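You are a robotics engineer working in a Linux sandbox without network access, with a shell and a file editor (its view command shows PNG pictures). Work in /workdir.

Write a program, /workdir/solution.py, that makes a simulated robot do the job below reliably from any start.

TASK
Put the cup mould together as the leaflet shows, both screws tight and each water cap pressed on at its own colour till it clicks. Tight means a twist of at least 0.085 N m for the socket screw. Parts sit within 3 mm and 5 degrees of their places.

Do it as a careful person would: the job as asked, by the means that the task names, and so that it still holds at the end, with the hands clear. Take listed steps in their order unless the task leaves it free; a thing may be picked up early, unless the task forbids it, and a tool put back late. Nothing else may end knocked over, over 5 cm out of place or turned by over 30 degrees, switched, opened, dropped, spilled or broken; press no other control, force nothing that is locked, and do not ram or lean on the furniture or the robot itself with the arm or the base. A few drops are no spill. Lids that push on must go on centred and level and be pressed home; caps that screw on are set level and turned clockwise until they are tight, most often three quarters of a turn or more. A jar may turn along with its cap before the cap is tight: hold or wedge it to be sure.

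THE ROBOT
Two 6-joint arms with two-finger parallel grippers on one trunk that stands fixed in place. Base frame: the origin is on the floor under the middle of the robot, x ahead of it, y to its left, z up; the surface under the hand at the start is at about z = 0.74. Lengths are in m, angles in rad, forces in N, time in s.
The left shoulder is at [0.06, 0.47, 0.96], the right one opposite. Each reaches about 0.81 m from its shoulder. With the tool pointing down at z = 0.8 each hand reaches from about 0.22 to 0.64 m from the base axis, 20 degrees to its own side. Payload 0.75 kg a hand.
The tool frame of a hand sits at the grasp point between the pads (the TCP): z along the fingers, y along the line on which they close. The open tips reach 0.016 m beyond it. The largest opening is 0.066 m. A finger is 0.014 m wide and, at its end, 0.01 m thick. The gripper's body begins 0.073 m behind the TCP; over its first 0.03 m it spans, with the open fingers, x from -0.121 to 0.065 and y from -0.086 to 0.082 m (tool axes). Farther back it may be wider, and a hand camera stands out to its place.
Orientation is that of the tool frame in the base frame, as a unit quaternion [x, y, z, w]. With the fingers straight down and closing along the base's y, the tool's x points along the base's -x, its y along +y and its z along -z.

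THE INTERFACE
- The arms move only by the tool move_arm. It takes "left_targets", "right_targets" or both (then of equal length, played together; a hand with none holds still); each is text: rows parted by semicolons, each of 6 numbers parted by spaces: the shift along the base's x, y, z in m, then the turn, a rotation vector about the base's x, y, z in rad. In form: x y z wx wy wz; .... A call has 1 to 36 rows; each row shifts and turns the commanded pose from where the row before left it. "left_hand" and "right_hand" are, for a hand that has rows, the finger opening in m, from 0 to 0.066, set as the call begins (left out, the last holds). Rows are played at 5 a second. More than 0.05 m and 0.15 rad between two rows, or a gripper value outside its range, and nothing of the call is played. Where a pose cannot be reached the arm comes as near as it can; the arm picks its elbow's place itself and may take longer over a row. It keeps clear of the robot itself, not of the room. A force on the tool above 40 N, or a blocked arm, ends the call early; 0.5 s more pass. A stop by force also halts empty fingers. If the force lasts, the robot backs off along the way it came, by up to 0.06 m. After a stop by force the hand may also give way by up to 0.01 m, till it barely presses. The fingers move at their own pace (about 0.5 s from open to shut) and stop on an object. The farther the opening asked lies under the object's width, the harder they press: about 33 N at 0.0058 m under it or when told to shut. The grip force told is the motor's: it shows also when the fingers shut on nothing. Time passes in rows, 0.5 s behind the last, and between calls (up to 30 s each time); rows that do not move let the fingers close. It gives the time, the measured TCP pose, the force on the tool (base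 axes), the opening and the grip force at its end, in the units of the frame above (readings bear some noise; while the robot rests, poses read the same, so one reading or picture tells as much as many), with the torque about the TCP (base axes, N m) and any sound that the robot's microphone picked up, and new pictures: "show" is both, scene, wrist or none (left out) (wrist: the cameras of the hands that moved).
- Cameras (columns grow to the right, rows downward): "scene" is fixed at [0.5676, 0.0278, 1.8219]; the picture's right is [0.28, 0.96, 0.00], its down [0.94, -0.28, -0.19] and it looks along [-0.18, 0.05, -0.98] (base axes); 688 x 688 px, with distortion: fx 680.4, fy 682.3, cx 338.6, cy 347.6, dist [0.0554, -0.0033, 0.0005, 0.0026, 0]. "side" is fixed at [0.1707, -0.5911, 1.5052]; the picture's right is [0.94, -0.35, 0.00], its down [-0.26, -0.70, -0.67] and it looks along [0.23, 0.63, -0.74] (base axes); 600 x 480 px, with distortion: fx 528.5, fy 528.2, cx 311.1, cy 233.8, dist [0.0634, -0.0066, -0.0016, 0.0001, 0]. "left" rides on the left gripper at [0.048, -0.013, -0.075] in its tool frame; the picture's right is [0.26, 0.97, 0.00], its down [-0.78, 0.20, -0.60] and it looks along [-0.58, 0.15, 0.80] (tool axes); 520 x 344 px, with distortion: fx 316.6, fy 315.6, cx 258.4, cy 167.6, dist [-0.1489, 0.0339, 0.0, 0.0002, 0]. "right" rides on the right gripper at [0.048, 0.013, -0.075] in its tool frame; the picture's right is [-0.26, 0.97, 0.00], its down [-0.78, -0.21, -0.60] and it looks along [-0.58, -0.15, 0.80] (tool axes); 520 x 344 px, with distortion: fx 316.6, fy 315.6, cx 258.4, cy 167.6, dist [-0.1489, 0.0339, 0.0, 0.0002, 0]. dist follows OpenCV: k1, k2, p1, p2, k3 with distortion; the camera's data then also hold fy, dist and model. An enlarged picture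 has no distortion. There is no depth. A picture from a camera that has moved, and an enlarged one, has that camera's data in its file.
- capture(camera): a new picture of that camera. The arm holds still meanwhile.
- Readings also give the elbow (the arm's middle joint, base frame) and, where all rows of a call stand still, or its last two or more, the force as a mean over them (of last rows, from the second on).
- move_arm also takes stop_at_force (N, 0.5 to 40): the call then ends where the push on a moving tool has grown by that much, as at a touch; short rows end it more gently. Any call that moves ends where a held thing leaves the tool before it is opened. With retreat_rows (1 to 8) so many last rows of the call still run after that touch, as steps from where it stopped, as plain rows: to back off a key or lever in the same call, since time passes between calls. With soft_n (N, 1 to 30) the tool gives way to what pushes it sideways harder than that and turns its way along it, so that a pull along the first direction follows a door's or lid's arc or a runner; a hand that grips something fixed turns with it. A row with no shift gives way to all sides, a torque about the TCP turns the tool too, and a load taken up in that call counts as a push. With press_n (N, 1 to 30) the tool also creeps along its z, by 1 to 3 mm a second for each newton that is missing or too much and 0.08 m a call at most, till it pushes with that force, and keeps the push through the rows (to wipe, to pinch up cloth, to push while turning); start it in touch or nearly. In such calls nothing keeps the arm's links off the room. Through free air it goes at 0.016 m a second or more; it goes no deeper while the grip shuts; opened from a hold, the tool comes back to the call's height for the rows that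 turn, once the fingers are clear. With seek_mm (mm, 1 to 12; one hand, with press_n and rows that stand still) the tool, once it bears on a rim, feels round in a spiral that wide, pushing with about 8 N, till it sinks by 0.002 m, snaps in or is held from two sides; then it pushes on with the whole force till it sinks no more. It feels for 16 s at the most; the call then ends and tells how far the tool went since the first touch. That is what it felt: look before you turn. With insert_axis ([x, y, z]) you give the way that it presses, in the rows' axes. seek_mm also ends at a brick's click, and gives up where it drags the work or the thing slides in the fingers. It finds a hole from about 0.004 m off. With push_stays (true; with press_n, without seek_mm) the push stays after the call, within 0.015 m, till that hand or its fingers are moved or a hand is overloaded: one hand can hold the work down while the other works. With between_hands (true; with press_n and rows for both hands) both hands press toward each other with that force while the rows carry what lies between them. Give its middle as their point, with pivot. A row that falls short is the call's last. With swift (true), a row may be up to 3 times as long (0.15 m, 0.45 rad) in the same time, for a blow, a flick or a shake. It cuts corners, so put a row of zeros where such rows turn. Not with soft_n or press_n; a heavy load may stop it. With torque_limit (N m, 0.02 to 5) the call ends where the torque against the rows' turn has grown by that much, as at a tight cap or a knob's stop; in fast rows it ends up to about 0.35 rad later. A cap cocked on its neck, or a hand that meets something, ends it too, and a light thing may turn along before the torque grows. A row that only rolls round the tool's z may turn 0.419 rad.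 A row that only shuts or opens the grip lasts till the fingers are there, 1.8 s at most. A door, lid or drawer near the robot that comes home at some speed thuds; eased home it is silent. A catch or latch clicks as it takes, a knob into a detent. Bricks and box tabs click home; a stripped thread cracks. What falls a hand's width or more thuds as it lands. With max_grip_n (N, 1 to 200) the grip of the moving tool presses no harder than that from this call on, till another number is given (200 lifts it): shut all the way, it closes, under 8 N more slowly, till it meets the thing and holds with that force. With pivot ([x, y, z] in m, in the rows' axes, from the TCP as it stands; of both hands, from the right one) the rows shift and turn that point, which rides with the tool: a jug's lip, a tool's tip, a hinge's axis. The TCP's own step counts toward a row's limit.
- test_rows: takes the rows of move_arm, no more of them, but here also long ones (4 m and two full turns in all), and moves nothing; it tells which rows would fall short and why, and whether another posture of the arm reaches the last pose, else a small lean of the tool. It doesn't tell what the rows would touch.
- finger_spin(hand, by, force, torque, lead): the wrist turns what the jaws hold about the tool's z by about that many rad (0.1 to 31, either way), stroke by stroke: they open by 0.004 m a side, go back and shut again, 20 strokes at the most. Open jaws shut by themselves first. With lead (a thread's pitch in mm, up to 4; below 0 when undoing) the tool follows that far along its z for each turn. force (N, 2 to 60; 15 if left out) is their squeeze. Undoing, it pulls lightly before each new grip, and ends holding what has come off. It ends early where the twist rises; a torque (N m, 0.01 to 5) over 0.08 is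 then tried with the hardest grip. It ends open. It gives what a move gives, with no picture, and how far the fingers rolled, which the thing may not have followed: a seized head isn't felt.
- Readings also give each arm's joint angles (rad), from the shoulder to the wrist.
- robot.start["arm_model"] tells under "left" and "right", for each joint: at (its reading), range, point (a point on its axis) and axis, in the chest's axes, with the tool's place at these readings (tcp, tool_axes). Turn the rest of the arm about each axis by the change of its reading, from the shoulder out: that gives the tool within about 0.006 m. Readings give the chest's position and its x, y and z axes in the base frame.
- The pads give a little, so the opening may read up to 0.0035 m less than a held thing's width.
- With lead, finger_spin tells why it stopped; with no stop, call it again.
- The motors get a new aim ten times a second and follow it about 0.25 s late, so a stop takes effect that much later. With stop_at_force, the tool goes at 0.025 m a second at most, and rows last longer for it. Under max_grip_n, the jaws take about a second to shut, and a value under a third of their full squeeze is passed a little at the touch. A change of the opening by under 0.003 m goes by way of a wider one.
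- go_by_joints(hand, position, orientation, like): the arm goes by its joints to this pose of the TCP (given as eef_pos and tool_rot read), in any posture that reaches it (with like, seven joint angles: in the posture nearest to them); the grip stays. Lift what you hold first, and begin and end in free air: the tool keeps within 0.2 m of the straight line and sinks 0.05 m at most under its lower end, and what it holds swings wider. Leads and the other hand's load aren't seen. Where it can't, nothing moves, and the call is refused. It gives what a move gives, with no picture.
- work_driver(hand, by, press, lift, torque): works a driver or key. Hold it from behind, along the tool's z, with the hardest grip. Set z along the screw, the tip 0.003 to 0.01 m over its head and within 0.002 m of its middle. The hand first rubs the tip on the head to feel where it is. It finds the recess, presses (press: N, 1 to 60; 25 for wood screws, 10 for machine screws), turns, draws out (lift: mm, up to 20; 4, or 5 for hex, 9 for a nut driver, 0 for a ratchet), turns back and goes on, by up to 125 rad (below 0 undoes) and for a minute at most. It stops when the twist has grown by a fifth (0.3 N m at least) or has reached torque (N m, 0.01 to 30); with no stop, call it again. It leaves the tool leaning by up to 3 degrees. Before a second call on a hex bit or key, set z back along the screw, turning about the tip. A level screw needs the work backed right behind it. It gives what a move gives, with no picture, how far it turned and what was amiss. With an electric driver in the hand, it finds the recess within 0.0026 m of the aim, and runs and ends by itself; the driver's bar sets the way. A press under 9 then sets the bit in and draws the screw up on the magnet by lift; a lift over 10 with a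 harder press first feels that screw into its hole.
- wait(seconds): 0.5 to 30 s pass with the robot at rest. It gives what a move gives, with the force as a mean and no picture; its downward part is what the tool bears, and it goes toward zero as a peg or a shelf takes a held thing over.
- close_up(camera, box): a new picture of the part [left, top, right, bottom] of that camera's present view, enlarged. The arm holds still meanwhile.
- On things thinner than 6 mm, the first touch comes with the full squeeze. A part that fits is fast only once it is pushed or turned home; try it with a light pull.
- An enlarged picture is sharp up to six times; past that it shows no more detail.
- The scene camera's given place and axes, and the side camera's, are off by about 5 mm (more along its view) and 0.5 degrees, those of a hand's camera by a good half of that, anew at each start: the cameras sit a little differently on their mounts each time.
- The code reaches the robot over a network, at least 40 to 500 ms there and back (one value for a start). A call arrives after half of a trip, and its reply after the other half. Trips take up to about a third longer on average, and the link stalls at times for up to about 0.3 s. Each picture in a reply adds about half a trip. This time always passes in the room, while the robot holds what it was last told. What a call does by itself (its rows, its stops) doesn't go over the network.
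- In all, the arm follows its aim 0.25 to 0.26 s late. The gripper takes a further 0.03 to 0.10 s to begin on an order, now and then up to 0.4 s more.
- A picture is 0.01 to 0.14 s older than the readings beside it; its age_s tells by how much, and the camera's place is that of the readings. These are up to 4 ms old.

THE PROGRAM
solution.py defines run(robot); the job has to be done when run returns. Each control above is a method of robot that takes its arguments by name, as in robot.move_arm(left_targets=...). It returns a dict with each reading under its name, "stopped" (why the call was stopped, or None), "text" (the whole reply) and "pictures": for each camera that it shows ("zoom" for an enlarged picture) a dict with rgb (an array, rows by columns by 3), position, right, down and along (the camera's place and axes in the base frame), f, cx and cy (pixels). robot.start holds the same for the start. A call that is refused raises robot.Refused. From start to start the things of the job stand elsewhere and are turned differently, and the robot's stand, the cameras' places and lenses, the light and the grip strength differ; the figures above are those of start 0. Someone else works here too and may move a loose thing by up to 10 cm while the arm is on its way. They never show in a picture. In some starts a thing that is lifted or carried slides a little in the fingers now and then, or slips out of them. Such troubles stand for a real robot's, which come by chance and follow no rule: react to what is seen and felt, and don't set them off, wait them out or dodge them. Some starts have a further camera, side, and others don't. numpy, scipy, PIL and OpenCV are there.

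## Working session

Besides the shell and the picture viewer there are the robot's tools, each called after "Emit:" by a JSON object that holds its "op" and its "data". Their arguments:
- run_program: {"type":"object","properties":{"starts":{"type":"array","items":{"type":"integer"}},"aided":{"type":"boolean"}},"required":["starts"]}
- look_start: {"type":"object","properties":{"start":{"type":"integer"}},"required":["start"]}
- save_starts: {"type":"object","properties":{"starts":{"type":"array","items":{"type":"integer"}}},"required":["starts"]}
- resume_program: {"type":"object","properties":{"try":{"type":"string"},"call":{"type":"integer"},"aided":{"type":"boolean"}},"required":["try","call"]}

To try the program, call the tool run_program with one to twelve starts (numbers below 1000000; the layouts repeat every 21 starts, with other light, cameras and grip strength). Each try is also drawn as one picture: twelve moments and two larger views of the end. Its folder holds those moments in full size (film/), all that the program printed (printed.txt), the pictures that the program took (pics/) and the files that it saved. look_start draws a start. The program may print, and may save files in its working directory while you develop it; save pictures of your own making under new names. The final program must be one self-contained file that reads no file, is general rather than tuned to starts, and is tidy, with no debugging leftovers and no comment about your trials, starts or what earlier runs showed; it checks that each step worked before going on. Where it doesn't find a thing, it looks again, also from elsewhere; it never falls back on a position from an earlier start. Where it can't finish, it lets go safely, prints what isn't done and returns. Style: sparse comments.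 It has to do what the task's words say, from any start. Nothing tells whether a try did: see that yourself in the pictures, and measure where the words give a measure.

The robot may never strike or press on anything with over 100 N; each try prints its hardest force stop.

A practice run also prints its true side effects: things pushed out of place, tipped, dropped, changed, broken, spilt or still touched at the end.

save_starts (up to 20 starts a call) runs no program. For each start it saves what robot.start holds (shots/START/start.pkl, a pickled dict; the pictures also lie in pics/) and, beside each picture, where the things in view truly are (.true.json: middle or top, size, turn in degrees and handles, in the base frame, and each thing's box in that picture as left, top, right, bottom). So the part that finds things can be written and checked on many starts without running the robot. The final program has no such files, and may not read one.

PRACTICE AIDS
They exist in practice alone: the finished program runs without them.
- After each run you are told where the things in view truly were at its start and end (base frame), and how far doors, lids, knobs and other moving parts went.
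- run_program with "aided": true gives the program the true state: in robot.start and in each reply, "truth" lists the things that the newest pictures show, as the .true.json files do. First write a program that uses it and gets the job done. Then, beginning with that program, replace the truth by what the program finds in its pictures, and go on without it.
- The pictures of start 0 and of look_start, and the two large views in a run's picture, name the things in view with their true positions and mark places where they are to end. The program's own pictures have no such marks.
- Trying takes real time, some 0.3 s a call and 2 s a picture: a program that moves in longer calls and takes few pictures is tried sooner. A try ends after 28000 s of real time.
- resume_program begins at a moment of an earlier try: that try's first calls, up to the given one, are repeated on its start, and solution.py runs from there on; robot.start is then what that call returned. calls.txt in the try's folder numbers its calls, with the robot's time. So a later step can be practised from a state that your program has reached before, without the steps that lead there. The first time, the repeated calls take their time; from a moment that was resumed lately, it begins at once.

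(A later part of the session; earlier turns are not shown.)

```bash
cd /workdir; sed -n 312,323p runs/034_start124/log.txt | cut -c1-200;  sed -n 641,655p runs/034_start124/log.txt | cut -c1-200; echo; grep -n "TROUBLE\|NOTE\|TEXT\| left \| right \|placed screw" runs/034_start108/log.txt | cut -c1-250 | sed -n 1,70p
```

```text
[279 p83 585s 583r 82c] stripper left 8.0 [(np.float64(1.8), np.float64(0.0), 0.066, 0.055, 0.025, 0.0), (np.float64(5.5), np.float64(0.0), 0.066, 0.055, 0.06, 0.0)] [0.3828 0.4209 0.74  ] [0.4697 0.0
[281 p84 592s 586r 82c]    locate 532 0.88 [-1.5 -0.8  0.7  3.2  3.1 -0.1] 3.8
[281 p84 592s 586r 82c]    seen stripper 0.79 0.68 [ 0.9  0.7 -0. ]
[283 p85 595s 589r 83c]    locate 372 0.88 [-0.1  0.5  0.8  2.1  2.6 -1.7] 3.7
[283 p85 595s 589r 83c]    seen stripper 0.77 0.7 [-0.1 -0.  -0. ]
[283 p85 595s 589r 83c]    room 4.0 4.0 [0. 0. 0.]
[287 p85 602s 592r 83c]    at grasp [-1.1 -0.7  0.2  0.8  2.3  2.3]
[288 p85 603s 593r 83c]    gripped 0.0515 19.9 [-2.1 -0.7 -0.2  0.9  8.5  2.8]
[289 p85 608s 595r 83c]    lifted 0.0515 [-0.6, 0.9, -5.6]
[290 p86 608s 596r 83c]    in hand 0.88 [ 1.18 -0.   -0.89] [-0.07 -0.16 -0.14]
[291 p86 612s 599r 83c]       TEXT stopped in row 17 (left hand): the held thing left the tool; the commanded pose is now the measured one
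[291 p86 612s 599r 83c] TROUBLE the left arm was stopped: stopped in row 17 (left hand): the held thing left the tool; the commanded pose is now the measured one
[341 p111 762s 740r 138c]    found stripper 0.6 [0.574  0.0242 0.7556] [-0.56  0.    0.83]
[341 p111 762s 740r 138c]    missing []
[341 p111 762s 745r 141c] stripper left 0.0 [(np.float64(2.2), np.float64(0.0), 0.031, 0.055, 0.075, 0.0), (np.float64(0.7), np.float64(3.14), 0.031, 0.055, 0.038, 0.0)] [0.574  0.0242 0.7556] [0.42 0
[344 p112 776s 752r 141c]    locate 533 0.67 [-1.   1.  -1.   6.6  2.1 -0.5] 3.9
[344 p112 776s 752r 141c]    faces stripper [nan nan]
[344 p112 776s 752r 141c]    seen stripper 0.78 0.73 [ 1. -1. -0.]
[346 p113 779s 754r 142c]    locate 387 0.61 [-0.2 -0.3  0.8  2.7  5.8 -4.4] 3.7
[346 p113 779s 754r 142c]    faces stripper [nan nan]
[346 p113 779s 754r 142c]    seen stripper 0.75 0.69 [-0.2  0.2 -0. ]
[346 p113 779s 754r 142c]    room 4.0 4.0 [0. 0. 0.]
[349 p113 785s 757r 142c]    at grasp [ -0.1  -0.7   0.2 -12.4  15.2 -12.5]
[350 p113 786s 757r 142c]    gripped 0.0204 19.9 [ -0.9  -0.2  -0.1 -10.8  17.4  -7.7]
[351 p113 788s 758r 142c]       TEXT stopped in row 8 (left hand): the held thing left the tool; the commanded pose is now the measured one
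[351 p113 788s 758r 142c] TROUBLE the left arm was stopped: stopped in row 8 (left hand): the held thing left the tool; the commanded pose is now the measured one
[355 p114 801s 764r 143c]    locate 911 0.83 [ 0.5 -0.2 -0.  -1.1 -1.1  1.5] 3.6

94:[38 p23 119s 231r 41c] screw left 29.0 [(np.float64(0.7), np.float64(-0.66), 0.024, 0.055, 0.036, 0.0), (np.float64(0.3), np.float64(0.13), 0.024, 0.055, 0.025, 0.0)] [0.5631 0.0052 0.74  ] [0.62 0.3  0.74] False
115:[68 p29 199s 286r 47c] core right 15.0 [(np.float64(1.2), np.float64(1.57), 0.044, 0.055, 0.025, 0.0), (np.float64(5.1), np.float64(2.49), 0.044, 0.055, 0.03, 0.0)] [ 0.3153 -0.3402  0.74  ] [0.4698 0.0161 0.752 ] True
144:[98 p37 272s 330r 49c] core right 8.0 [(np.float64(0.3), np.float64(0.91), 0.044, 0.055, 0.025, 0.0), (np.float64(4.9), np.float64(2.36), 0.044, 0.055, 0.064, 0.0)] [ 0.3333 -0.2698  0.74  ] [ 0.4697 -0.0439  0.752 ] True
147:[100 p38 278s 335r 50c] TROUBLE the core is not where it was
159:[115 p45 328s 373r 59c] NOTE examined core True 0.53 [ 0.3094 -0.1792  0.767 ] [0. 0. 1.]
160:[115 p45 328s 373r 60c] core left 36.0 [(np.float64(0.4), np.float64(-1.32), 0.044, 0.055, 0.038, 0.0), (np.float64(5.1), np.float64(0.39), 0.044, 0.055, 0.064, 0.0)] [ 0.3094 -0.1792  0.74  ] [ 0.4697 -0.0439  0.752 ] True
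190:[148 p53 402s 424r 65c] ring right 8.0 [(np.float64(1.0), np.float64(1.18), 0.052, 0.055, 0.025, 0.0), (np.float64(5.3), np.float64(2.62), 0.052, 0.055, 0.044, 0.0)] [ 0.5142 -0.1802  0.74  ] [ 0.4697 -0.0439  0.772 ] True
219:[182 p61 482s 479r 68c] ring right 50.0 [(np.float64(39.8), np.float64(-0.66), 0.044, 0.1, 0.005, 0.1), (np.float64(7.1), np.float64(1.44), 0.052, 0.055, 0.044, 0.0)] [ 0.6511 -0.2158  0.74  ] [0.4698 0.0161 0.772 ] True
225:[200 p63 516s 496r 69c] NOTE not settled [-1.3  4.8  0.1  1.8  3.3  9.5]
226:[217 p63 544s 508r 70c] NOTE not settled [-2.1  5.6 -0.2  0.4  3.1 11.3]
227:[233 p63 568s 517r 70c] NOTE not settled [-0.8  5.7  0.7 11.3  5.8 13.6]
228:[233 p63 568s 517r 70c] TROUBLE the fingers do not get round the part
239:[246 p70 605s 548r 80c] NOTE examined ring True 0.74 [ 0.6517 -0.2167  0.745 ] [0. 0. 1.]
240:[246 p70 605s 549r 81c] ring right 54.0 [(np.float64(23.9), np.float64(-0.6), 0.044, 0.1, 0.005, 0.1), (np.float64(7.2), np.float64(1.44), 0.052, 0.055, 0.044, 0.0)] [ 0.6517 -0.2167  0.74  ] [0.4698 0.0161 0.772 ] True
246:[265 p72 649s 566r 82c] NOTE not settled [-1.1  2.9 -0.2  2.3 -7.2  4.1]
272:[305 p78 721s 612r 88c] pillar left 22.0 [(np.float64(0.8), np.float64(-0.66), 0.026, 0.055, 0.032, 0.0), (np.float64(0.0), np.float64(0.65), 0.026, 0.055, 0.064, 0.0)] [0.6067 0.0858 0.744 ] [0.4699 0.0581 0.752 ] True
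278:[325 p80 770s 632r 90c] NOTE not settled [-0.7  0.6 -2.9 -3.4 -3.9 -3.2]
307:[360 p87 837s 670r 93c] pillar left 36.0 [(np.float64(0.0), np.float64(-0.66), 0.026, 0.055, 0.032, 0.0), (np.float64(0.4), np.float64(0.39), 0.026, 0.055, 0.064, 0.0)] [0.6066 0.0408 0.744 ] [ 0.4696 -0.0859  0.752 ] True
342:[394 p96 906s 711r 96c] stripper left 22.0 [(np.float64(3.3), np.float64(3.14), 0.066, 0.055, 0.025, 0.0), (np.float64(5.5), np.float64(0.0), 0.066, 0.055, 0.06, 0.0)] [0.3471 0.373  0.74  ] [ 0.4698 -0.0139  0.772 ] True
375:[431 p104 986s 759r 98c] cavity left 22.0 [(np.float64(0.1), np.float64(0.0), 0.066, 0.055, 0.036, 0.0), (np.float64(0.7), np.float64(0.0), 0.066, 0.055, 0.05, 0.0)] [0.5851 0.203  0.74  ] [ 0.4698 -0.0139  0.782 ] True
410:[461 p112 1049s 808r 104c] insert right 8.0 [(np.float64(0.0), np.float64(0.26), 0.032, 0.055, 0.025, 0.0), (np.float64(9.2), np.float64(2.36), 0.032, 0.055, 0.05, 0.0)] [ 0.417 -0.35   0.74 ] [ 0.4697 -0.0439  0.782 ] True
445:[499 p120 1136s 871r 108c] insert right 15.0 [(np.float64(0.4), np.float64(0.13), 0.032, 0.055, 0.036, 0.0), (np.float64(9.7), np.float64(2.49), 0.032, 0.055, 0.05, 0.0)] [ 0.3703 -0.2075  0.74  ] [0.4698 0.0161 0.782 ] True
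480:[531 p128 1200s 924r 112c] runner left 22.0 [(np.float64(1.6), np.float64(0.0), 0.066, 0.055, 0.034, 0.0), (np.float64(4.3), np.float64(0.0), 0.066, 0.055, 0.025, 0.0)] [0.5336 0.358  0.74  ] [ 0.4698 -0.0139  0.81  ] True
513:[565 p136 1278s 1015r 119c] screw left 8.0 [(np.float64(0.0), np.float64(-0.38), 0.024, 0.055, 0.025, 0.0), (np.float64(1.5), np.float64(0.79), 0.024, 0.055, 0.025, 0.0)] [0.6209 0.2982 0.74  ] [0.4529 0.0432 0.81  ] True
554:[603 p148 1379s 1102r 128c] NOTE pecks screw runner 1
560:[610 p149 1402s 1144r 129c]    placed screw False 0.53 [ 0.2 -0.1 -0.6  1.6  2.1 -0. ]
565:[617 p153 1423s 1157r 131c] NOTE second look screw 0.89 [-0.  -0.2  0.2  7.   0.8  0. ]
566:[617 p153 1423s 1158r 132c] screw right 15.0 [(np.float64(0.4), np.float64(0.65), 0.024, 0.055, 0.036, 0.0), (np.float64(1.5), np.float64(2.36), 0.024, 0.055, 0.025, 0.0)] [ 0.5583 -0.1042  0.74  ] [ 0.4867 -0.0709  0.81  ] True
634:[705 p177 1620s 1465r 147c]       TEXT stopped in row 4 (right hand): the held thing left the tool; the commanded pose is now the measured one
637:[709 p178 1626s 1468r 148c]    placed screw False 0.27 [ 0.2 -0.5 -7.   5.   1.5 -0. ]
644:[718 p182 1657s 1491r 150c] NOTE second look screw 0.19 [ 0.5  0.1 29.5 -1.6  4.2  0. ]
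645:[718 p182 1657s 1491r 150c] TROUBLE the screw is not in its place
670:[747 p202 1737s 1598r 193c] NOTE examined screw True 0.27 [ 0.4182 -0.0541  0.7607] [ 0.57 -0.04  0.82]
675:[759 p208 1790s 1650r 206c] NOTE examined screw False 0.2 [ 0.539  -0.1016  0.7531] [-0.99 -0.02  0.17]
695:[774 p217 1847s 1719r 233c] NOTE examined screw True 0.21 [0.4621 0.0485 0.8283] [-0.89 -0.44  0.11]
708:[785 p224 1894s 1781r 255c] NOTE examined screw True 0.25 [ 0.5144 -0.1279  0.7563] [-0.12 -0.99  0.11]
734:[804 p234 1971s 1871r 286c] NOTE examined screw True 0.41 [ 0.4833 -0.0814  0.8266] [-0.44 -0.89  0.16]
735:[804 p234 1971s 1872r 287c] screw right 22.0 [(np.float64(12.9), np.float64(0.0), 0.024, 0.055, 0.025, 0.0), (np.float64(7.5), np.float64(2.36), 0.024, 0.055, 0.025, 0.0)] [ 0.4886 -0.0708  0.8248] [ 0.4867 -0.0709  0.81  ] True
800:[877 p254 2157s 2163r 302c] NOTE pecks screw runner 3
804:[883 p255 2176s 2194r 302c]    placed screw False 0.71 [ 0.3 -0.2 -0.2  0.1  2.2 -0. ]
805:[884 p255 2180s 2197r 303c] run in left 8.0 [  45. -135.] [0.0023 0.     0.0349]
860:[1000 p272 2468s 2523r 310c] NOTE seated 1554.0
861:[1001 p272 2474s 2526r 310c] run in right 8.0 [135. -45.] [0.0023 0.     0.0349]
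906:[1100 p285 2729s 2714r 316c] NOTE seated 1496.0
907:[1101 p285 2735s 2716r 318c] key right 29.999999999999996 Stance(cost=np.float64(0.7955760043839358), turn=array([[-1., -0.,  0.,  0.],
958:[1136 p297 2823s 2784r 329c] NOTE pecks key screw 1
962:[1139 p297 2834s 2793r 329c] NOTE twist 0.32 16.0
1030:[1202 p314 2986s 2900r 343c] NOTE pecks key screw 3
1033:[1204 p314 2994s 2906r 343c] NOTE twist 0.33 12.0
1094:[1279 p335 3154s 3007r 359c] NOTE pecks key holder 4
1101:[1290 p336 3186s 3021r 360c] bush right 15.0 [(np.float64(0.2), np.float64(1.05), 0.038, 0.055, 0.025, 0.0), (np.float64(7.5), np.float64(2.36), 0.038, 0.055, 0.025, 0.0)] [ 0.4264 -0.2196  0.74  ] [ 0.4698 -0.0139  0.8105] True
1134:[1321 p344 3248s 3057r 363c] collar left 22.0 [(np.float64(0.8), np.float64(-1.05), 0.062, 0.055, 0.025, 0.0), (np.float64(4.1), np.float64(0.65), 0.062, 0.055, 0.025, 0.0)] [ 0.3596 -0.0328  0.74  ] [ 0.4698 -0.0139  0.824 ] True
1167:[1354 p352 3323s 3103r 367c] red cap right 15.0 [(np.float64(0.8), np.float64(-0.0), 0.036, 0.055, 0.042, 0.0), (np.float64(0.7), np.float64(2.36), 0.036, 0.055, 0.082, 0.0)] [0.3966 0.0417 0.74  ] [ 0.4336 -0.1258  0.752 ] True
1212:[1390 p361 3415s 3159r 374c]       TEXT heard: snap
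1222:[1396 p363 3427s 3167r 376c] blue cap left 0.0 [(np.float64(0.2), np.float64(-0.92), 0.036, 0.055, 0.025, 0.0), (np.float64(0.9), np.float64(0.52), 0.036, 0.055, 0.082, 0.0)] [0.3216 0.1537 0.74  ] [0.434  0.0982 0.752 ] True
1269:[1431 p372 3514s 3219r 381c]       TEXT heard: snap
1278:[1441 p374 3538s 3229r 382c] NOTE end
```

```bash
cd /workdir; grep -n -B14 -A6 "passed its limit at 40" runs/034_start116/log.txt | cut -c1-230 | head -50; for d in runs/034_start*; do echo $d; awk '/ cap (left|right) /{print "  ", $6,$7,$8,$9; c=1; n=0} c&&/ pressed /{s=s" "$7; n++} c&&/heard/{s=s" <"$8">"} /placed (red|blue) cap/{print "      pushes:" s, "|", $7,$8,$9,$10,$11,$12,$13,$14,$15; s=""; c=0}' $d/log.txt | cut -c1-200; done
```

```text
139-[91 p34 251s 338r 50c]    locate 212 0.97 [ 0.  -0.7 -1.1 -3.5  0.6 -0.9] 2.5
140-[91 p34 251s 338r 50c]    sits [-0.12  0.22 -0.03 -0.01  0.24  0.21]
141-[95 p35 257s 342r 51c]    locate 308 0.97 [-0.6  0.8  0.2  0.7 -0.1  0.7] 2.3
142-[95 p35 257s 342r 51c]    placed core True 0.9 [ 0.1  0.1 -0.1 -1.8  1.6 -0. ]
143-[96 p35 262s 344r 51c] core left 15.0 [(np.float64(0.2), np.float64(-0.66), 0.044, 0.055, 0.036, 0.0), (np.float64(4.9), np.float64(0.79), 0.044, 0.055, 0.064, 0.0)] [0.5574 0.0728 0.74  ] [0.4711 0.1099 0.752 ] True
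144-[101 p36 282s 354r 51c]    locate 418 0.89 [-0.6 -0.6 -0.3  0.  -3.  -1.7] 4.5
145-[101 p36 282s 354r 51c]    seen core 0.53 1.0 [ 0.4  0.3 -0. ]
146-[103 p37 285s 357r 52c]    locate 376 0.86 [ 0.2 -0.2 -0.2 -3.1  2.4 -2.4] 4.0
147-[103 p37 285s 357r 52c]    seen core 0.52 1.0 [-0.1  0.1  0. ]
148-[103 p37 285s 357r 52c]    room 4.0 4.0 [0. 0. 0.]
149-[110 p37 299s 363r 52c]    at grasp [ 0.1 -0.6  0.2 -7.3 -0.9  2.9]
150-[111 p37 300s 364r 52c]    gripped 0.0289 32.5 [ 0.  -0.1  0.1 -4.9 -0.2  4.2]
151-[112 p37 305s 367r 52c]    lifted 0.0289 [-11.0, 9.9, -4.4]
152-[113 p38 305s 368r 52c]    in hand 0.86 [0.7  0.1  0.85] [ 0.1  -0.05  0.  ]
153:[114 p38 308s 369r 52c]       TEXT stopped in row 5 (left hand): the force on the tool passed its limit at 40 N (the readings are from after the stop); the commanded pose is now the measured one
154:[114 p38 308s 369r 52c] TROUBLE the left arm was stopped: stopped in row 5 (left hand): the force on the tool passed its limit at 40 N (the readings are from after the stop); the commanded pose is now the measured one
155-[117 p39 317s 376r 52c]    in hand 0.83 [0.66 0.14 0.85] [ 0.14  0.03 -0.  ]
156-[117 p39 317s 376r 53c]    locate 155 0.8 [-0.3  0.1 -1.   3.4  1.  -0.6] 4.4
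157-[119 p39 322s 378r 53c]    lowered [-0.58  0.01 -0.03  0.1   0.06 -0.07] [-2.3, 1.0, 2.6]
158-[120 p40 322s 379r 53c]    in hand 0.82 [0.54 0.12 0.87] [ 0.14  0.14 -0.  ]
159-[120 p40 322s 379r 53c]    locate 140 0.7 [ 0.1 -0.1 -0.1  2.6 -1.6 -1.2] 4.0
160-[120 p40 322s 379r 53c]    standing [-0.65  0.01 -0.02  0.14  0.15 -0.1 ]
runs/034_start105
   red cap right 29.0
      pushes: 6 <snap> 10 | red cap True 0.66 [ 0.1 0.2 0.5 -2.6
   blue cap left 0.0
      pushes: 6 <snap> 10 | blue cap True 0.71 [ 0.1 -0.2 0.3 -0.9
runs/034_start108
   red cap right 15.0
      pushes: 6 10 <snap> 14 | red cap True 0.65 [ 0.2 0.3 0. 0.8
   blue cap left 0.0
      pushes: 6 <snap> 10 | blue cap True 0.75 [ 0.4 -0.2 0.2 6.2
runs/034_start109
   red cap left 0.0
   red cap right 0.0
      pushes: 6 <snap> 10 | red cap True 0.7 [-0. 0.2 0.3 1.2 2.1
   blue cap left 0.0
      pushes: <snap> 6 | blue cap True 0.75 [ 0.2 -0.5 -0.5 0.5
runs/034_start111
   red cap left 15.0
      pushes: 6 <snap> 10 | red cap True 0.67 [ 0.1 -0. 0.5 1.
   blue cap left 0.0
      pushes: 6 <snap> 10 | blue cap True 0.71 [ 0.5 -0. -0.2 6.4
runs/034_start113
runs/034_start115
   red cap right 0.0
      pushes: 6 <snap> 10 | red cap True 0.55 [ 0.1 0.2 -0. -3.1
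   blue cap left 15.0
      pushes: 6 <snap> 10 | blue cap True 0.76 [ 0.2 -0.1 0. -0.8
runs/034_start116
   red cap left 29.0
      pushes: 6 <snap> 10 | red cap True 0.74 [ 0.1 0.2 0.7 -0.2
   blue cap left 0.0
      pushes: 6 <snap> 10 | blue cap True 0.62 [ 0.5 0.3 -1.4 3.5
runs/034_start117
   red cap right 0.0
      pushes: <snap> 6 | red cap True 0.69 [0.1 0. 0.4 2.1 1.4
   blue cap left 0.0
      pushes: 6 10 <snap> 14 | blue cap True 0.72 [ 0.2 -0.5 -0.3 0.8
runs/034_start119
   red cap right 29.0
      pushes: 6 <snap> 10 | red cap True 0.66 [ 0.2 0.4 0.5 -4.7
   blue cap left 0.0
      pushes: <snap> 6 | blue cap True 0.69 [ 0.3 -0. -0.4 5.7
runs/034_start122
   red cap right 29.0
      pushes: 6 10 <snap> 14 | red cap True 0.66 [ 0.2 0.3 0.8 -5.7
   blue cap left 0.0
      pushes: <snap> 6 | blue cap True 0.75 [ 0.3 -0.1 -0.1 -2.2
runs/034_start124
runs/034_start184
   red cap right 36.0
      pushes: 6 <snap> 10 | red cap True 0.67 [ 0.1 0.3 0.5 -4.1
   blue cap left 0.0
      pushes: 6 <snap> 10 | blue cap True 0.79 [ 0.6 -0.3 -0.9 6.3
```

```bash
cd /workdir; sed -n 566,636p runs/034_start108/log.txt | grep -v "locate\|target" | cut -c1-170; grep -n -B8 -A22 "row 6 (right hand): the held" runs/034_start184/log.txt | cut -c1-200 | head -40
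```

```text
[617 p153 1423s 1158r 132c] screw right 15.0 [(np.float64(0.4), np.float64(0.65), 0.024, 0.055, 0.036, 0.0), (np.float64(1.5), np.float64(2.36), 0.024, 0.055, 0.025, 0.0)
[622 p154 1446s 1168r 133c]    seen screw 0.69 1.0 [ 0.1  0.4 -0. ]
[624 p155 1449s 1170r 133c]    seen screw 0.66 1.0 [ 0.3 -0.6 -0. ]
[624 p155 1449s 1170r 134c]    room 4.0 4.0 [0. 0. 0.]
[629 p155 1459s 1174r 134c]    at grasp [-0.1 -0.5 -0.1 -0.4 -4.2 -4.5]
[630 p155 1461s 1175r 134c]    gripped 0.0086 30.0 [ 0.2  0.4  0.1  4.2 -5.8 -5.7]
[631 p155 1466s 1178r 134c]    lifted 0.0086 [1.8, 1.6, -3.6]
[632 p156 1466s 1180r 134c]    wide 0.41 0.72 [ 1.1  0.8  0.3  3.1 -3.4 -0. ]
[632 p156 1466s 1180r 134c]    in hand 0.72 [ 1.46 -0.04  0.28] [ 0.02 -0.26  0.  ]
[634 p157 1470s 1183r 134c]    in hand 0.73 [ 1.74 -0.05 -0.13] [ 0.04 -0.05 -0.  ]
[634 p157 1470s 1184r 135c]    top 0.92 [-0.93  0.43]
[635 p157 1473s 1189r 136c]    posts 70 [array([-0.05,  0.21,  0.13]), array([-0.28, -0.04,  0.11])]
[638 p159 1483s 1197r 137c]    barred [-0.64  0.48  0.92 -0.86  0.69] [-1.43  0.57  0.92  1.42  0.9 ] 1.0 0.47 -0.014 0.012
[638 p159 1483s 1197r 137c]    barred [-0.64  0.48  0.92 -0.86  0.69] [-1.43  0.57  0.92  1.42  0.9 ] 1.0 0.43 -0.014 0.012
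[642 p161 1494s 1206r 139c]    load 0.48 0.79 [ -0.2   -0.23   0.33 -15.63  35.84  -0.94]
[642 p161 1494s 1206r 139c]    load 0.48 0.38 [-0.03  0.32  1.39 15.31  3.52 -0.08]
[642 p161 1494s 1206r 139c]    hovering [-0.81 -0.17 12.3  -2.57  1.92 -0.25]
[650 p161 1511s 1225r 139c]    ready [0.15 0.8  0.88 0.81 0.44 0.76] [-0.62  0.54]
[651 p161 1512s 1227r 139c]    dipped [-0.91 -0.21 -3.21  0.66  0.89  0.38] [-0.3, -0.6, 1.0]
[653 p163 1512s 1229r 140c]    barred [-1.43  0.57  0.93  1.42  0.91] [-0.63  0.48  0.92 -0.87  0.7 ] 1.0 0.46 -0.014 0.012
[653 p163 1512s 1229r 140c]    barred [-1.43  0.57  0.93  1.42  0.91] [-0.63  0.48  0.92 -0.87  0.7 ] 1.0 0.42 -0.013 0.012
[657 p165 1523s 1238r 141c]    load 0.48 0.32 [  0.48  -0.39   1.08 -10.56  -1.22  -0.41]
[657 p165 1523s 1238r 141c]    load 0.48 0.57 [-0.29  0.03 -0.94 -2.25  5.54  0.17]
[657 p165 1523s 1238r 141c]    pecked [-0.47 -0.6   4.43  0.32 -7.44  0.44]
[662 p165 1534s 1254r 141c]    ready [ 0.22  0.08  1.55  0.55 -0.18  0.54] [-0.17 -0.03]
[663 p165 1536s 1257r 141c]    dipped [ 0.48 -0.01 -2.88  0.54 -0.01  0.64] [-4.8, -4.2, 1.8]
[665 p167 1536s 1261r 142c]    barred [-0.63  0.48  0.92 -0.86  0.7 ] [-1.43  0.57  0.92  1.42  0.9 ] 1.0 0.47 -0.014 0.012
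[665 p167 1536s 1261r 142c]    barred [-0.63  0.48  0.92 -0.86  0.7 ] [-1.43  0.57  0.92  1.42  0.9 ] 1.0 0.42 -0.013 0.012
[669 p169 1547s 1293r 143c]    load 0.4 0.0 [ 0.56 -0.37  0.86  0.    0.    0.  ]
[669 p169 1547s 1293r 143c]    load 0.4 0.25 [0.06 0.12 0.19 7.66 0.97 0.36]
[669 p169 1547s 1293r 143c]    pecked [-0.08 -0.58  0.62 -4.1  -6.24  0.67]
[680 p169 1569s 1340r 143c]    ready [ 0.39 -0.32  1.03  0.85 -0.28 -0.39] [ 0.31 -0.11]
[681 p169 1570s 1342r 143c]    dipped [ 0.65 -0.34  0.47  0.85 -0.28 -0.39] [-8.2, -8.3, 6.3]
[683 p171 1570s 1347r 144c]    barred [-1.43  0.57  0.93  1.41  0.91] [-0.63  0.48  0.92 -0.87  0.7 ] 1.0 0.46 -0.013 0.012
[683 p171 1570s 1347r 144c]    barred [-1.43  0.57  0.93  1.41  0.91] [-0.63  0.48  0.92 -0.87  0.7 ] 1.0 0.42 -0.014 0.012
[687 p173 1582s 1373r 145c]    load 0.48 0.29 [ 0.   -0.21 -0.06 -4.72 12.89  0.19]
[687 p173 1582s 1373r 145c]    load 0.48 0.89 [ 0.15 -0.39  0.72  0.82  1.38  0.03]
[687 p173 1582s 1373r 145c]    pecked [ 0.19 -0.44  1.2   1.34 -2.75 -0.37]
[693 p173 1595s 1400r 145c]    ready [ 0.37 -0.32  1.54  0.22  0.06 -0.08] [ 0.22 -0.2 ]
[694 p173 1596s 1403r 145c]    dipped [ 0.86 -0.34  2.12  0.21 -0.04 -0.2 ] [-7.1, -6.6, 6.3]
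[696 p175 1596s 1408r 146c]    barred [-0.64  0.48  0.92 -0.86  0.69] [-1.43  0.57  0.92  1.42  0.9 ] 1.0 0.47 -0.014 0.012
[696 p175 1596s 1408r 146c]    barred [-0.64  0.48  0.92 -0.86  0.69] [-1.43  0.57  0.92  1.42  0.9 ] 1.0 0.43 -0.014 0.012
[700 p177 1608s 1437r 147c]    load 0.49 0.0 [0. 0. 0. 0. 0. 0.]
[700 p177 1608s 1437r 147c]    load 0.49 0.22 [  0.21   0.96   0.85 -30.59 -14.62  -1.2 ]
[700 p177 1608s 1437r 147c]    pecked [ 0.3  -1.47  1.62 -3.22 -4.73 -0.19]
[705 p177 1620s 1465r 147c]       TEXT stopped in row 4 (right hand): the held thing left the tool; the commanded pose is now the measured one
[709 p178 1626s 1468r 148c]    top 0.59 [-0.93  0.43]
728-[750 p185 1601s 1556r 158c]    locate 434 0.85 [-1.6  0.3  0.1  2.3 -5.   0.4] 2.7
729-[750 p185 1601s 1556r 158c]    top 0.94 [ 0.14 -0.04]
730-[754 p185 1608s 1561r 159c]    shut 0.008 [-0.9  1.1  1.9  1.2  4.6  4. ]
731-[755 p185 1613s 1574r 159c]    turned 1471.0 0.0076 [-6.7, -9.2, 0.4] [0.11, -0.17, 0.07] [ -1.1   2.1   1.2 -13.9   2.5  -0. ]
732-[758 p186 1619s 1579r 159c]    locate 425 0.82 [-1.5 -0.4  0.2  2.2 -5.7  2.4] 2.7
733-[758 p186 1619s 1579r 159c]    top 0.92 [ 0.23 -0.06]
734-[759 p187 1619s 1580r 159c]    heading 15.7 0.75
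735-[768 p187 1633s 1595r 159c]    shut 0.0076 [  0.2  -1.    3.5 -12.6  -5.5  -2. ]
736:[769 p187 1635s 1598r 159c]       TEXT stopped in row 6 (right hand): the held thing left the tool; the commanded pose is now the measured one
737:[769 p187 1635s 1598r 159c] TROUBLE the right arm was stopped: stopped in row 6 (right hand): the held thing left the tool; the commanded pose is now the measured one
738-[771 p187 1640s 1601r 160c] run in right 14.999999999999998 [105. -15.] [0.0007 0.     0.0355]
739-[773 p188 1643s 1604r 160c]    locate 389 0.81 [-0.5 -0.6  0.8  3.5 -5.5  5.3] 2.8
740-[773 p188 1643s 1604r 160c]    top 0.94 [ 0.47 -0.13]
741-[774 p189 1643s 1605r 160c]    heading 6.0 0.82
742-[782 p189 1657s 1617r 161c]    shut 0.0084 [ -0.1   0.    0.5 -11.7  -6.2  -2.8]
743-[783 p189 1660s 1622r 161c]    turned 1500.0 0.0087 [9.9, 8.7, -1.4] [-0.12, 0.07, 0.09] [ 0.2  0.5  0.7 -2.9 -3.9  0. ]
744-[786 p190 1664s 1626r 161c]    locate 386 0.86 [-0.9 -0.2  0.2  1.5 -4.3  7.1] 2.7
745-[786 p190 1664s 1626r 161c]    top 0.96 [ 0.61 -0.15]
746-[787 p191 1664s 1627r 161c]    heading 2.3 0.81
747-[787 p191 1664s 1627r 161c] NOTE seated 1500.0
748-[788 p191 1668s 1630r 162c] run in left 0.0 [  37.5 -142.5] [0.0041 0.     0.034 ]
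749-[792 p192 1686s 1641r 162c]    locate 332 0.73 [-1.8 -0.1 -1.1  8.8 -3.2 -5.9] 2.9
750-[792 p192 1686s 1641r 162c]    top 0.88 [0.57 0.08]
751-[798 p192 1695s 1646r 162c]    shut 0.0076 [ 0.3 -0.7  4.3 -3.5  6.6 -0.9]
752-[799 p192 1702s 1658r 162c]    turned 180.0 0.0076 [4.2, -4.4, -5.0] [0.0, -0.11, -0.01] [  1.8   0.1   4.5 -10.3  -1.8   0. ]
753-[802 p193 1710s 1663r 163c]    locate 326 0.72 [-0.9  0.6 -0.4  6.6 -4.4 -4.1] 2.7
754-[802 p193 1710s 1663r 163c]    top 0.91 [0.54 0.21]
755-[808 p193 1718s 1670r 163c]    shut 0.0083 [-0.9  0.3  1.6  4.4  9.1  1.2]
756-[809 p193 1725s 1689r 163c]    turned 360.0 0.0083 [2.5, -2.0, -7.8] [-0.14, -0.15, -0.03] [ 1.2  0.6  2.2 -0.1  3.7 -0. ]
757-[812 p194 1733s 1696r 163c]    locate 328 0.78 [ 1.1  0.3  0.2  9.  10.4 -2. ] 2.7
758-[812 p194 1733s 1696r 163c]    top 0.94 [0.59 0.3 ]
759-[818 p194 1743s 1703r 163c]    shut 0.0082 [ 0.  -0.9  1.5  2.9  0.2  1.3]
```

```bash
cd /workdir; cat dev/p1.py; cat dev/dl.py; sed -n 1,120p src/world.py
```

```text
exec(open('dev/geo.py').read())
import time
class R: pass
LEAF=pickle.load(open('my/leaf.pkl','rb'))
def mkworld(i):
    w=World(None); B=true_base(i); w.things=[Thing('base',B),Thing('rack',B@RACK_BEHIND),Thing('key',B@HOLDER_BESIDE@IN_HOLDER),Thing('holder',B@HOLDER_BESIDE),Thing('leaflet',LEAF[i][0] if i not in (4,11,13) else B@pose(p=(0,.27,0)))]
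    w.things+=[Thing(k,T) for k,T in truth(i)]
    if i not in (4,11,13) and w.has_room('red cap',LEAF[i][1]): w.things.append(Thing('red cap',LEAF[i][1]))
    return w
def mkarms(i):
    r=R(); r.start=pickle.load(open(f'shots/{i}/start.pkl','rb')); return [Arm(r,s) for s in('left','right')]
if __name__=='__main__' and sys.argv[0].endswith('p1.py'):
  for i in map(int,sys.argv[1:]):
    arms=mkarms(i); w=mkworld(i); w.red_side=1; B=w.one('base').T; t0=time.time(); out=[]; P=Planner(w,arms)
    for stage,step in enumerate(STEPS):
        n=0
        while P.goals(step.kind) and P.waiting(step.kind) and n<6:
            n+=1
            try: m=P.next_move(stage)
            except Trouble as e:
                t=P.waiting(step.kind)[0]; out.append(f'FAIL {e} {(inv(B)@t.T)[:2,3]*1e3}'); t.T=P.goals(step.kind)[0]; t.placed=True; continue
            p=m.plan
            if p.cost>14 or not m.final: out.append(f'{m.thing.kind}:{p.arm.side[0]}{np.degrees(p.hold.lean):.0f}/{p.take.cost:.0f}/{p.put.cost:.0f}'+(f'{p.take.way}' if p.take.way[1] else '')+(f'b{p.take.back}' if p.take.back>.06 else '')+('' if m.final else f'@{stage}{((inv(B)@m.thing.T)[:2,3]*1e3).round()}->{((inv(B)@m.goal)[:2,3]*1e3).round()}')+('WEB' if p.hold.cost>29 else ''))
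            m.thing.T=m.goal; m.thing.placed=m.final
    print(i,B[:2,3].round(2),' '.join(out),round(time.time()-t0),flush=True)
exec(open('dev/geo.py').read())
def unflat(x):
    if isinstance(x,dict) and 'jpg' in x: x=dict(x,rgb=cv2.imdecode(x['jpg'],1))
    if isinstance(x,dict) and 'rgb' in x:
        T=x['T']; v=View(dict(rgb=x['rgb'],f=x['f'][0],fy=x['f'][1],cx=x['c'][0],cy=x['c'][1],dist=x['dist'],right=T[:3,0],down=T[:3,1],along=T[:3,2],position=T[:3,3])); return v
    return x
def data(run): return [[unflat(x) for x in d] for d in pickle.load(open(f'runs/{run}/data.pkl','rb'))]
def show(ims,cols,path='my/z.png'):
    H,W=max(i.shape[0] for i in ims),max(i.shape[1] for i in ims)
    ims=[np.pad(i,((0,H-i.shape[0]),(0,W-i.shape[1]),(0,0))) for i in ims]
    while len(ims)%cols: ims.append(ims[0]*0)
    cv2.imwrite(path,np.vstack([np.hstack(ims[i:i+cols]) for i in range(0,len(ims),cols)])[...,::-1])


PLATES = ("stripper", "cavity", "runner")
COUNT = {"stripper": 1, "cavity": 1, "runner": 1, "pillar": 2, "collar": 1, "ring": 2, "insert": 2, "core": 2,
         "red cap": 1, "blue cap": 1, "bush": 1, "screw": 2}
SYMMETRIC = ("ring", "collar", "pillar")
HALF_TURN = pose(rz(np.pi))
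RACK_BEHIND, HOLDER_BESIDE = pose(p=(0, 0.137, 0)), pose(p=(0.24, 0.135, 0))
LIKELY = 0.42
IN_HOLDER = pose(p=KEY_FOOT * MM * UP)


class Thing:
    def __init__(self, kind, T):
        self.kind, self.T, self.solids = kind, T, SHAPES[kind]
        self.loose, self.round = kind in COUNT, isinstance(self.solids[0], Turned)
        self.placed, self.examined, self.turned, self.twist, self.heading = False, False, 0.0, 0.0, None

    @property
    def body(self):
        return self.solids, self.T

    @property
    def fallen(self):
        return self.T[2, 2] < 0.9

    @property
    def overturned(self):
        return self.kind in PLATES and self.fallen

    @property
    def level(self):
        """The height of the face on which a round part rests."""
        r, z = self.solids[0].profile.T
        return self.T[2, 3] + (z * self.T[2, 2] - r * np.hypot(*self.T[:2, 2])).min()

    @property
    def middle(self):
        return apply(self.T, (self.solids[0].lo + self.solids[0].hi) / 2)


def gap(P, bodies, far=0.05):
    """How far each of the points lies from the nearest body, up to far."""
    out = np.full(P.shape[:-1], far)
    for solids, T in bodies:
        local = apply(inv(T), P)
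        for s in solids:
            near = ((local > s.lo - far) & (local < s.hi + far)).all(-1)
            if near.any():
                out[near] = np.minimum(out[near], s.gap(local[near]))
    return out


def tilts(most, step):
    """Turns that lean an upright axis, by up to so many degrees, in all directions."""
    return [rz(yaw) @ ry(tilt) for tilt in np.radians(np.arange(step, most, step))
            for yaw in np.linspace(0, 2 * np.pi, round(360 / step * np.sin(tilt)), endpoint=False)]


def aslant(kind):
    """All leaning postures of a round part, each with its lowest point a little over the origin."""
    things = [Thing(kind, pose(R)) for R in tilts(85 if kind in SYMMETRIC else 170, 13)]
    return [pose(p=[*-t.middle[:2], 0.014 - t.level]) @ t.T for t in things]


def leans(solids, T, bodies):
    """Whether a body in this pose touches another thing, without reaching far into any."""
    P = apply(T, solids[0].skin)
    gaps = gap(P, bodies)
    return -0.012 < gaps.min() < 0.002 and np.mean(gaps < -0.002) < 0.2 and P[:, 2].min() > TABLE - 0.002


def heights(P, bodies):
    """How high the bodies rise over these points of the table."""
    levels = np.arange(0.002, 0.1, 0.002)
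    return (levels * (gap(P[..., None, :] + np.outer(levels - 0.001, UP), bodies, 0.002) < 0)).max(-1)


def bedded(solid, T, bodies):
    """The pose in which a plate comes to rest, from flat on the table at T, on what lies there."""
    x, y, _ = solid.hi - 0.003
    P = apply(T, grid((X, 1.01 * x, x / 20), (Y, 1.01 * y, y / 6)))
    rises = np.c_[np.ones(len(P)), (P - T[:3, 3])[:, :2]]
    lift, a, b = linprog((1, 0, 0), -rises, -heights(P, bodies), bounds=(None, None)).x
    return motion(np.array([0, 0, lift, np.arctan(b), -np.arctan(a), 0]), T[:3, 3]) @ T


def rolled(kind, quarters):
    """How a plate rests on the plane z = 0 after so many quarter turns about its length."""
    _, y, z = SHAPES[kind][0].hi
    R = rot((quarters * np.pi / 2, 0, 0))
    return pose(R, (y if quarters % 2 else z / 2) * UP - z / 2 * R[:, 2])


def on_end(kind, sign):
    x, _, z = SHAPES[kind][0].hi
    return pose(ry(sign * np.pi / 2), (-sign * z / 2, 0, x))


def true_face(view, kind, T, others):
    """The plate's pose T or, if its screw holes show mirrored, the pose in which it is turned over."""
    scores = []
    for U in (T, T @ rolled(kind, 2)):
        E = outline(view, SHAPES[kind], U, others, 1.5)
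        E = E[np.hypot(*(np.abs(E[:, :2]) - np.multiply(SCREW_HOLE, MM)).T) < 0.004]
        scores.append(shift_scores(view, E, U, grid((U[:3, 0], 0.0011, 0.0005), (U[:3, 1], 0.0011, 0.0005)), 2).max() if len(E) > 8 else np.nan)
    log("   faces", kind, np.round(scores, 2))  #D
    return T @ rolled(kind, 2) if scores[1] > scores[0] + 0.15 else T


def pose_of(view, bodies):
    """The share of the bodies' edges that shows, and the first body's pose, when they are fitted as one."""
    T = bodies[0][1]
    D, share, _ = align(view, bodies, [], T[:3, 3], [0.01] * 5 + [0.03], (10, 8, 6, 4, 3, 2, 2))
    return share, D @ T


def colour_fits(kind, warm, red):
    if kind == "red cap":
        return red > 0.2 and red > 0.72 * warm
```

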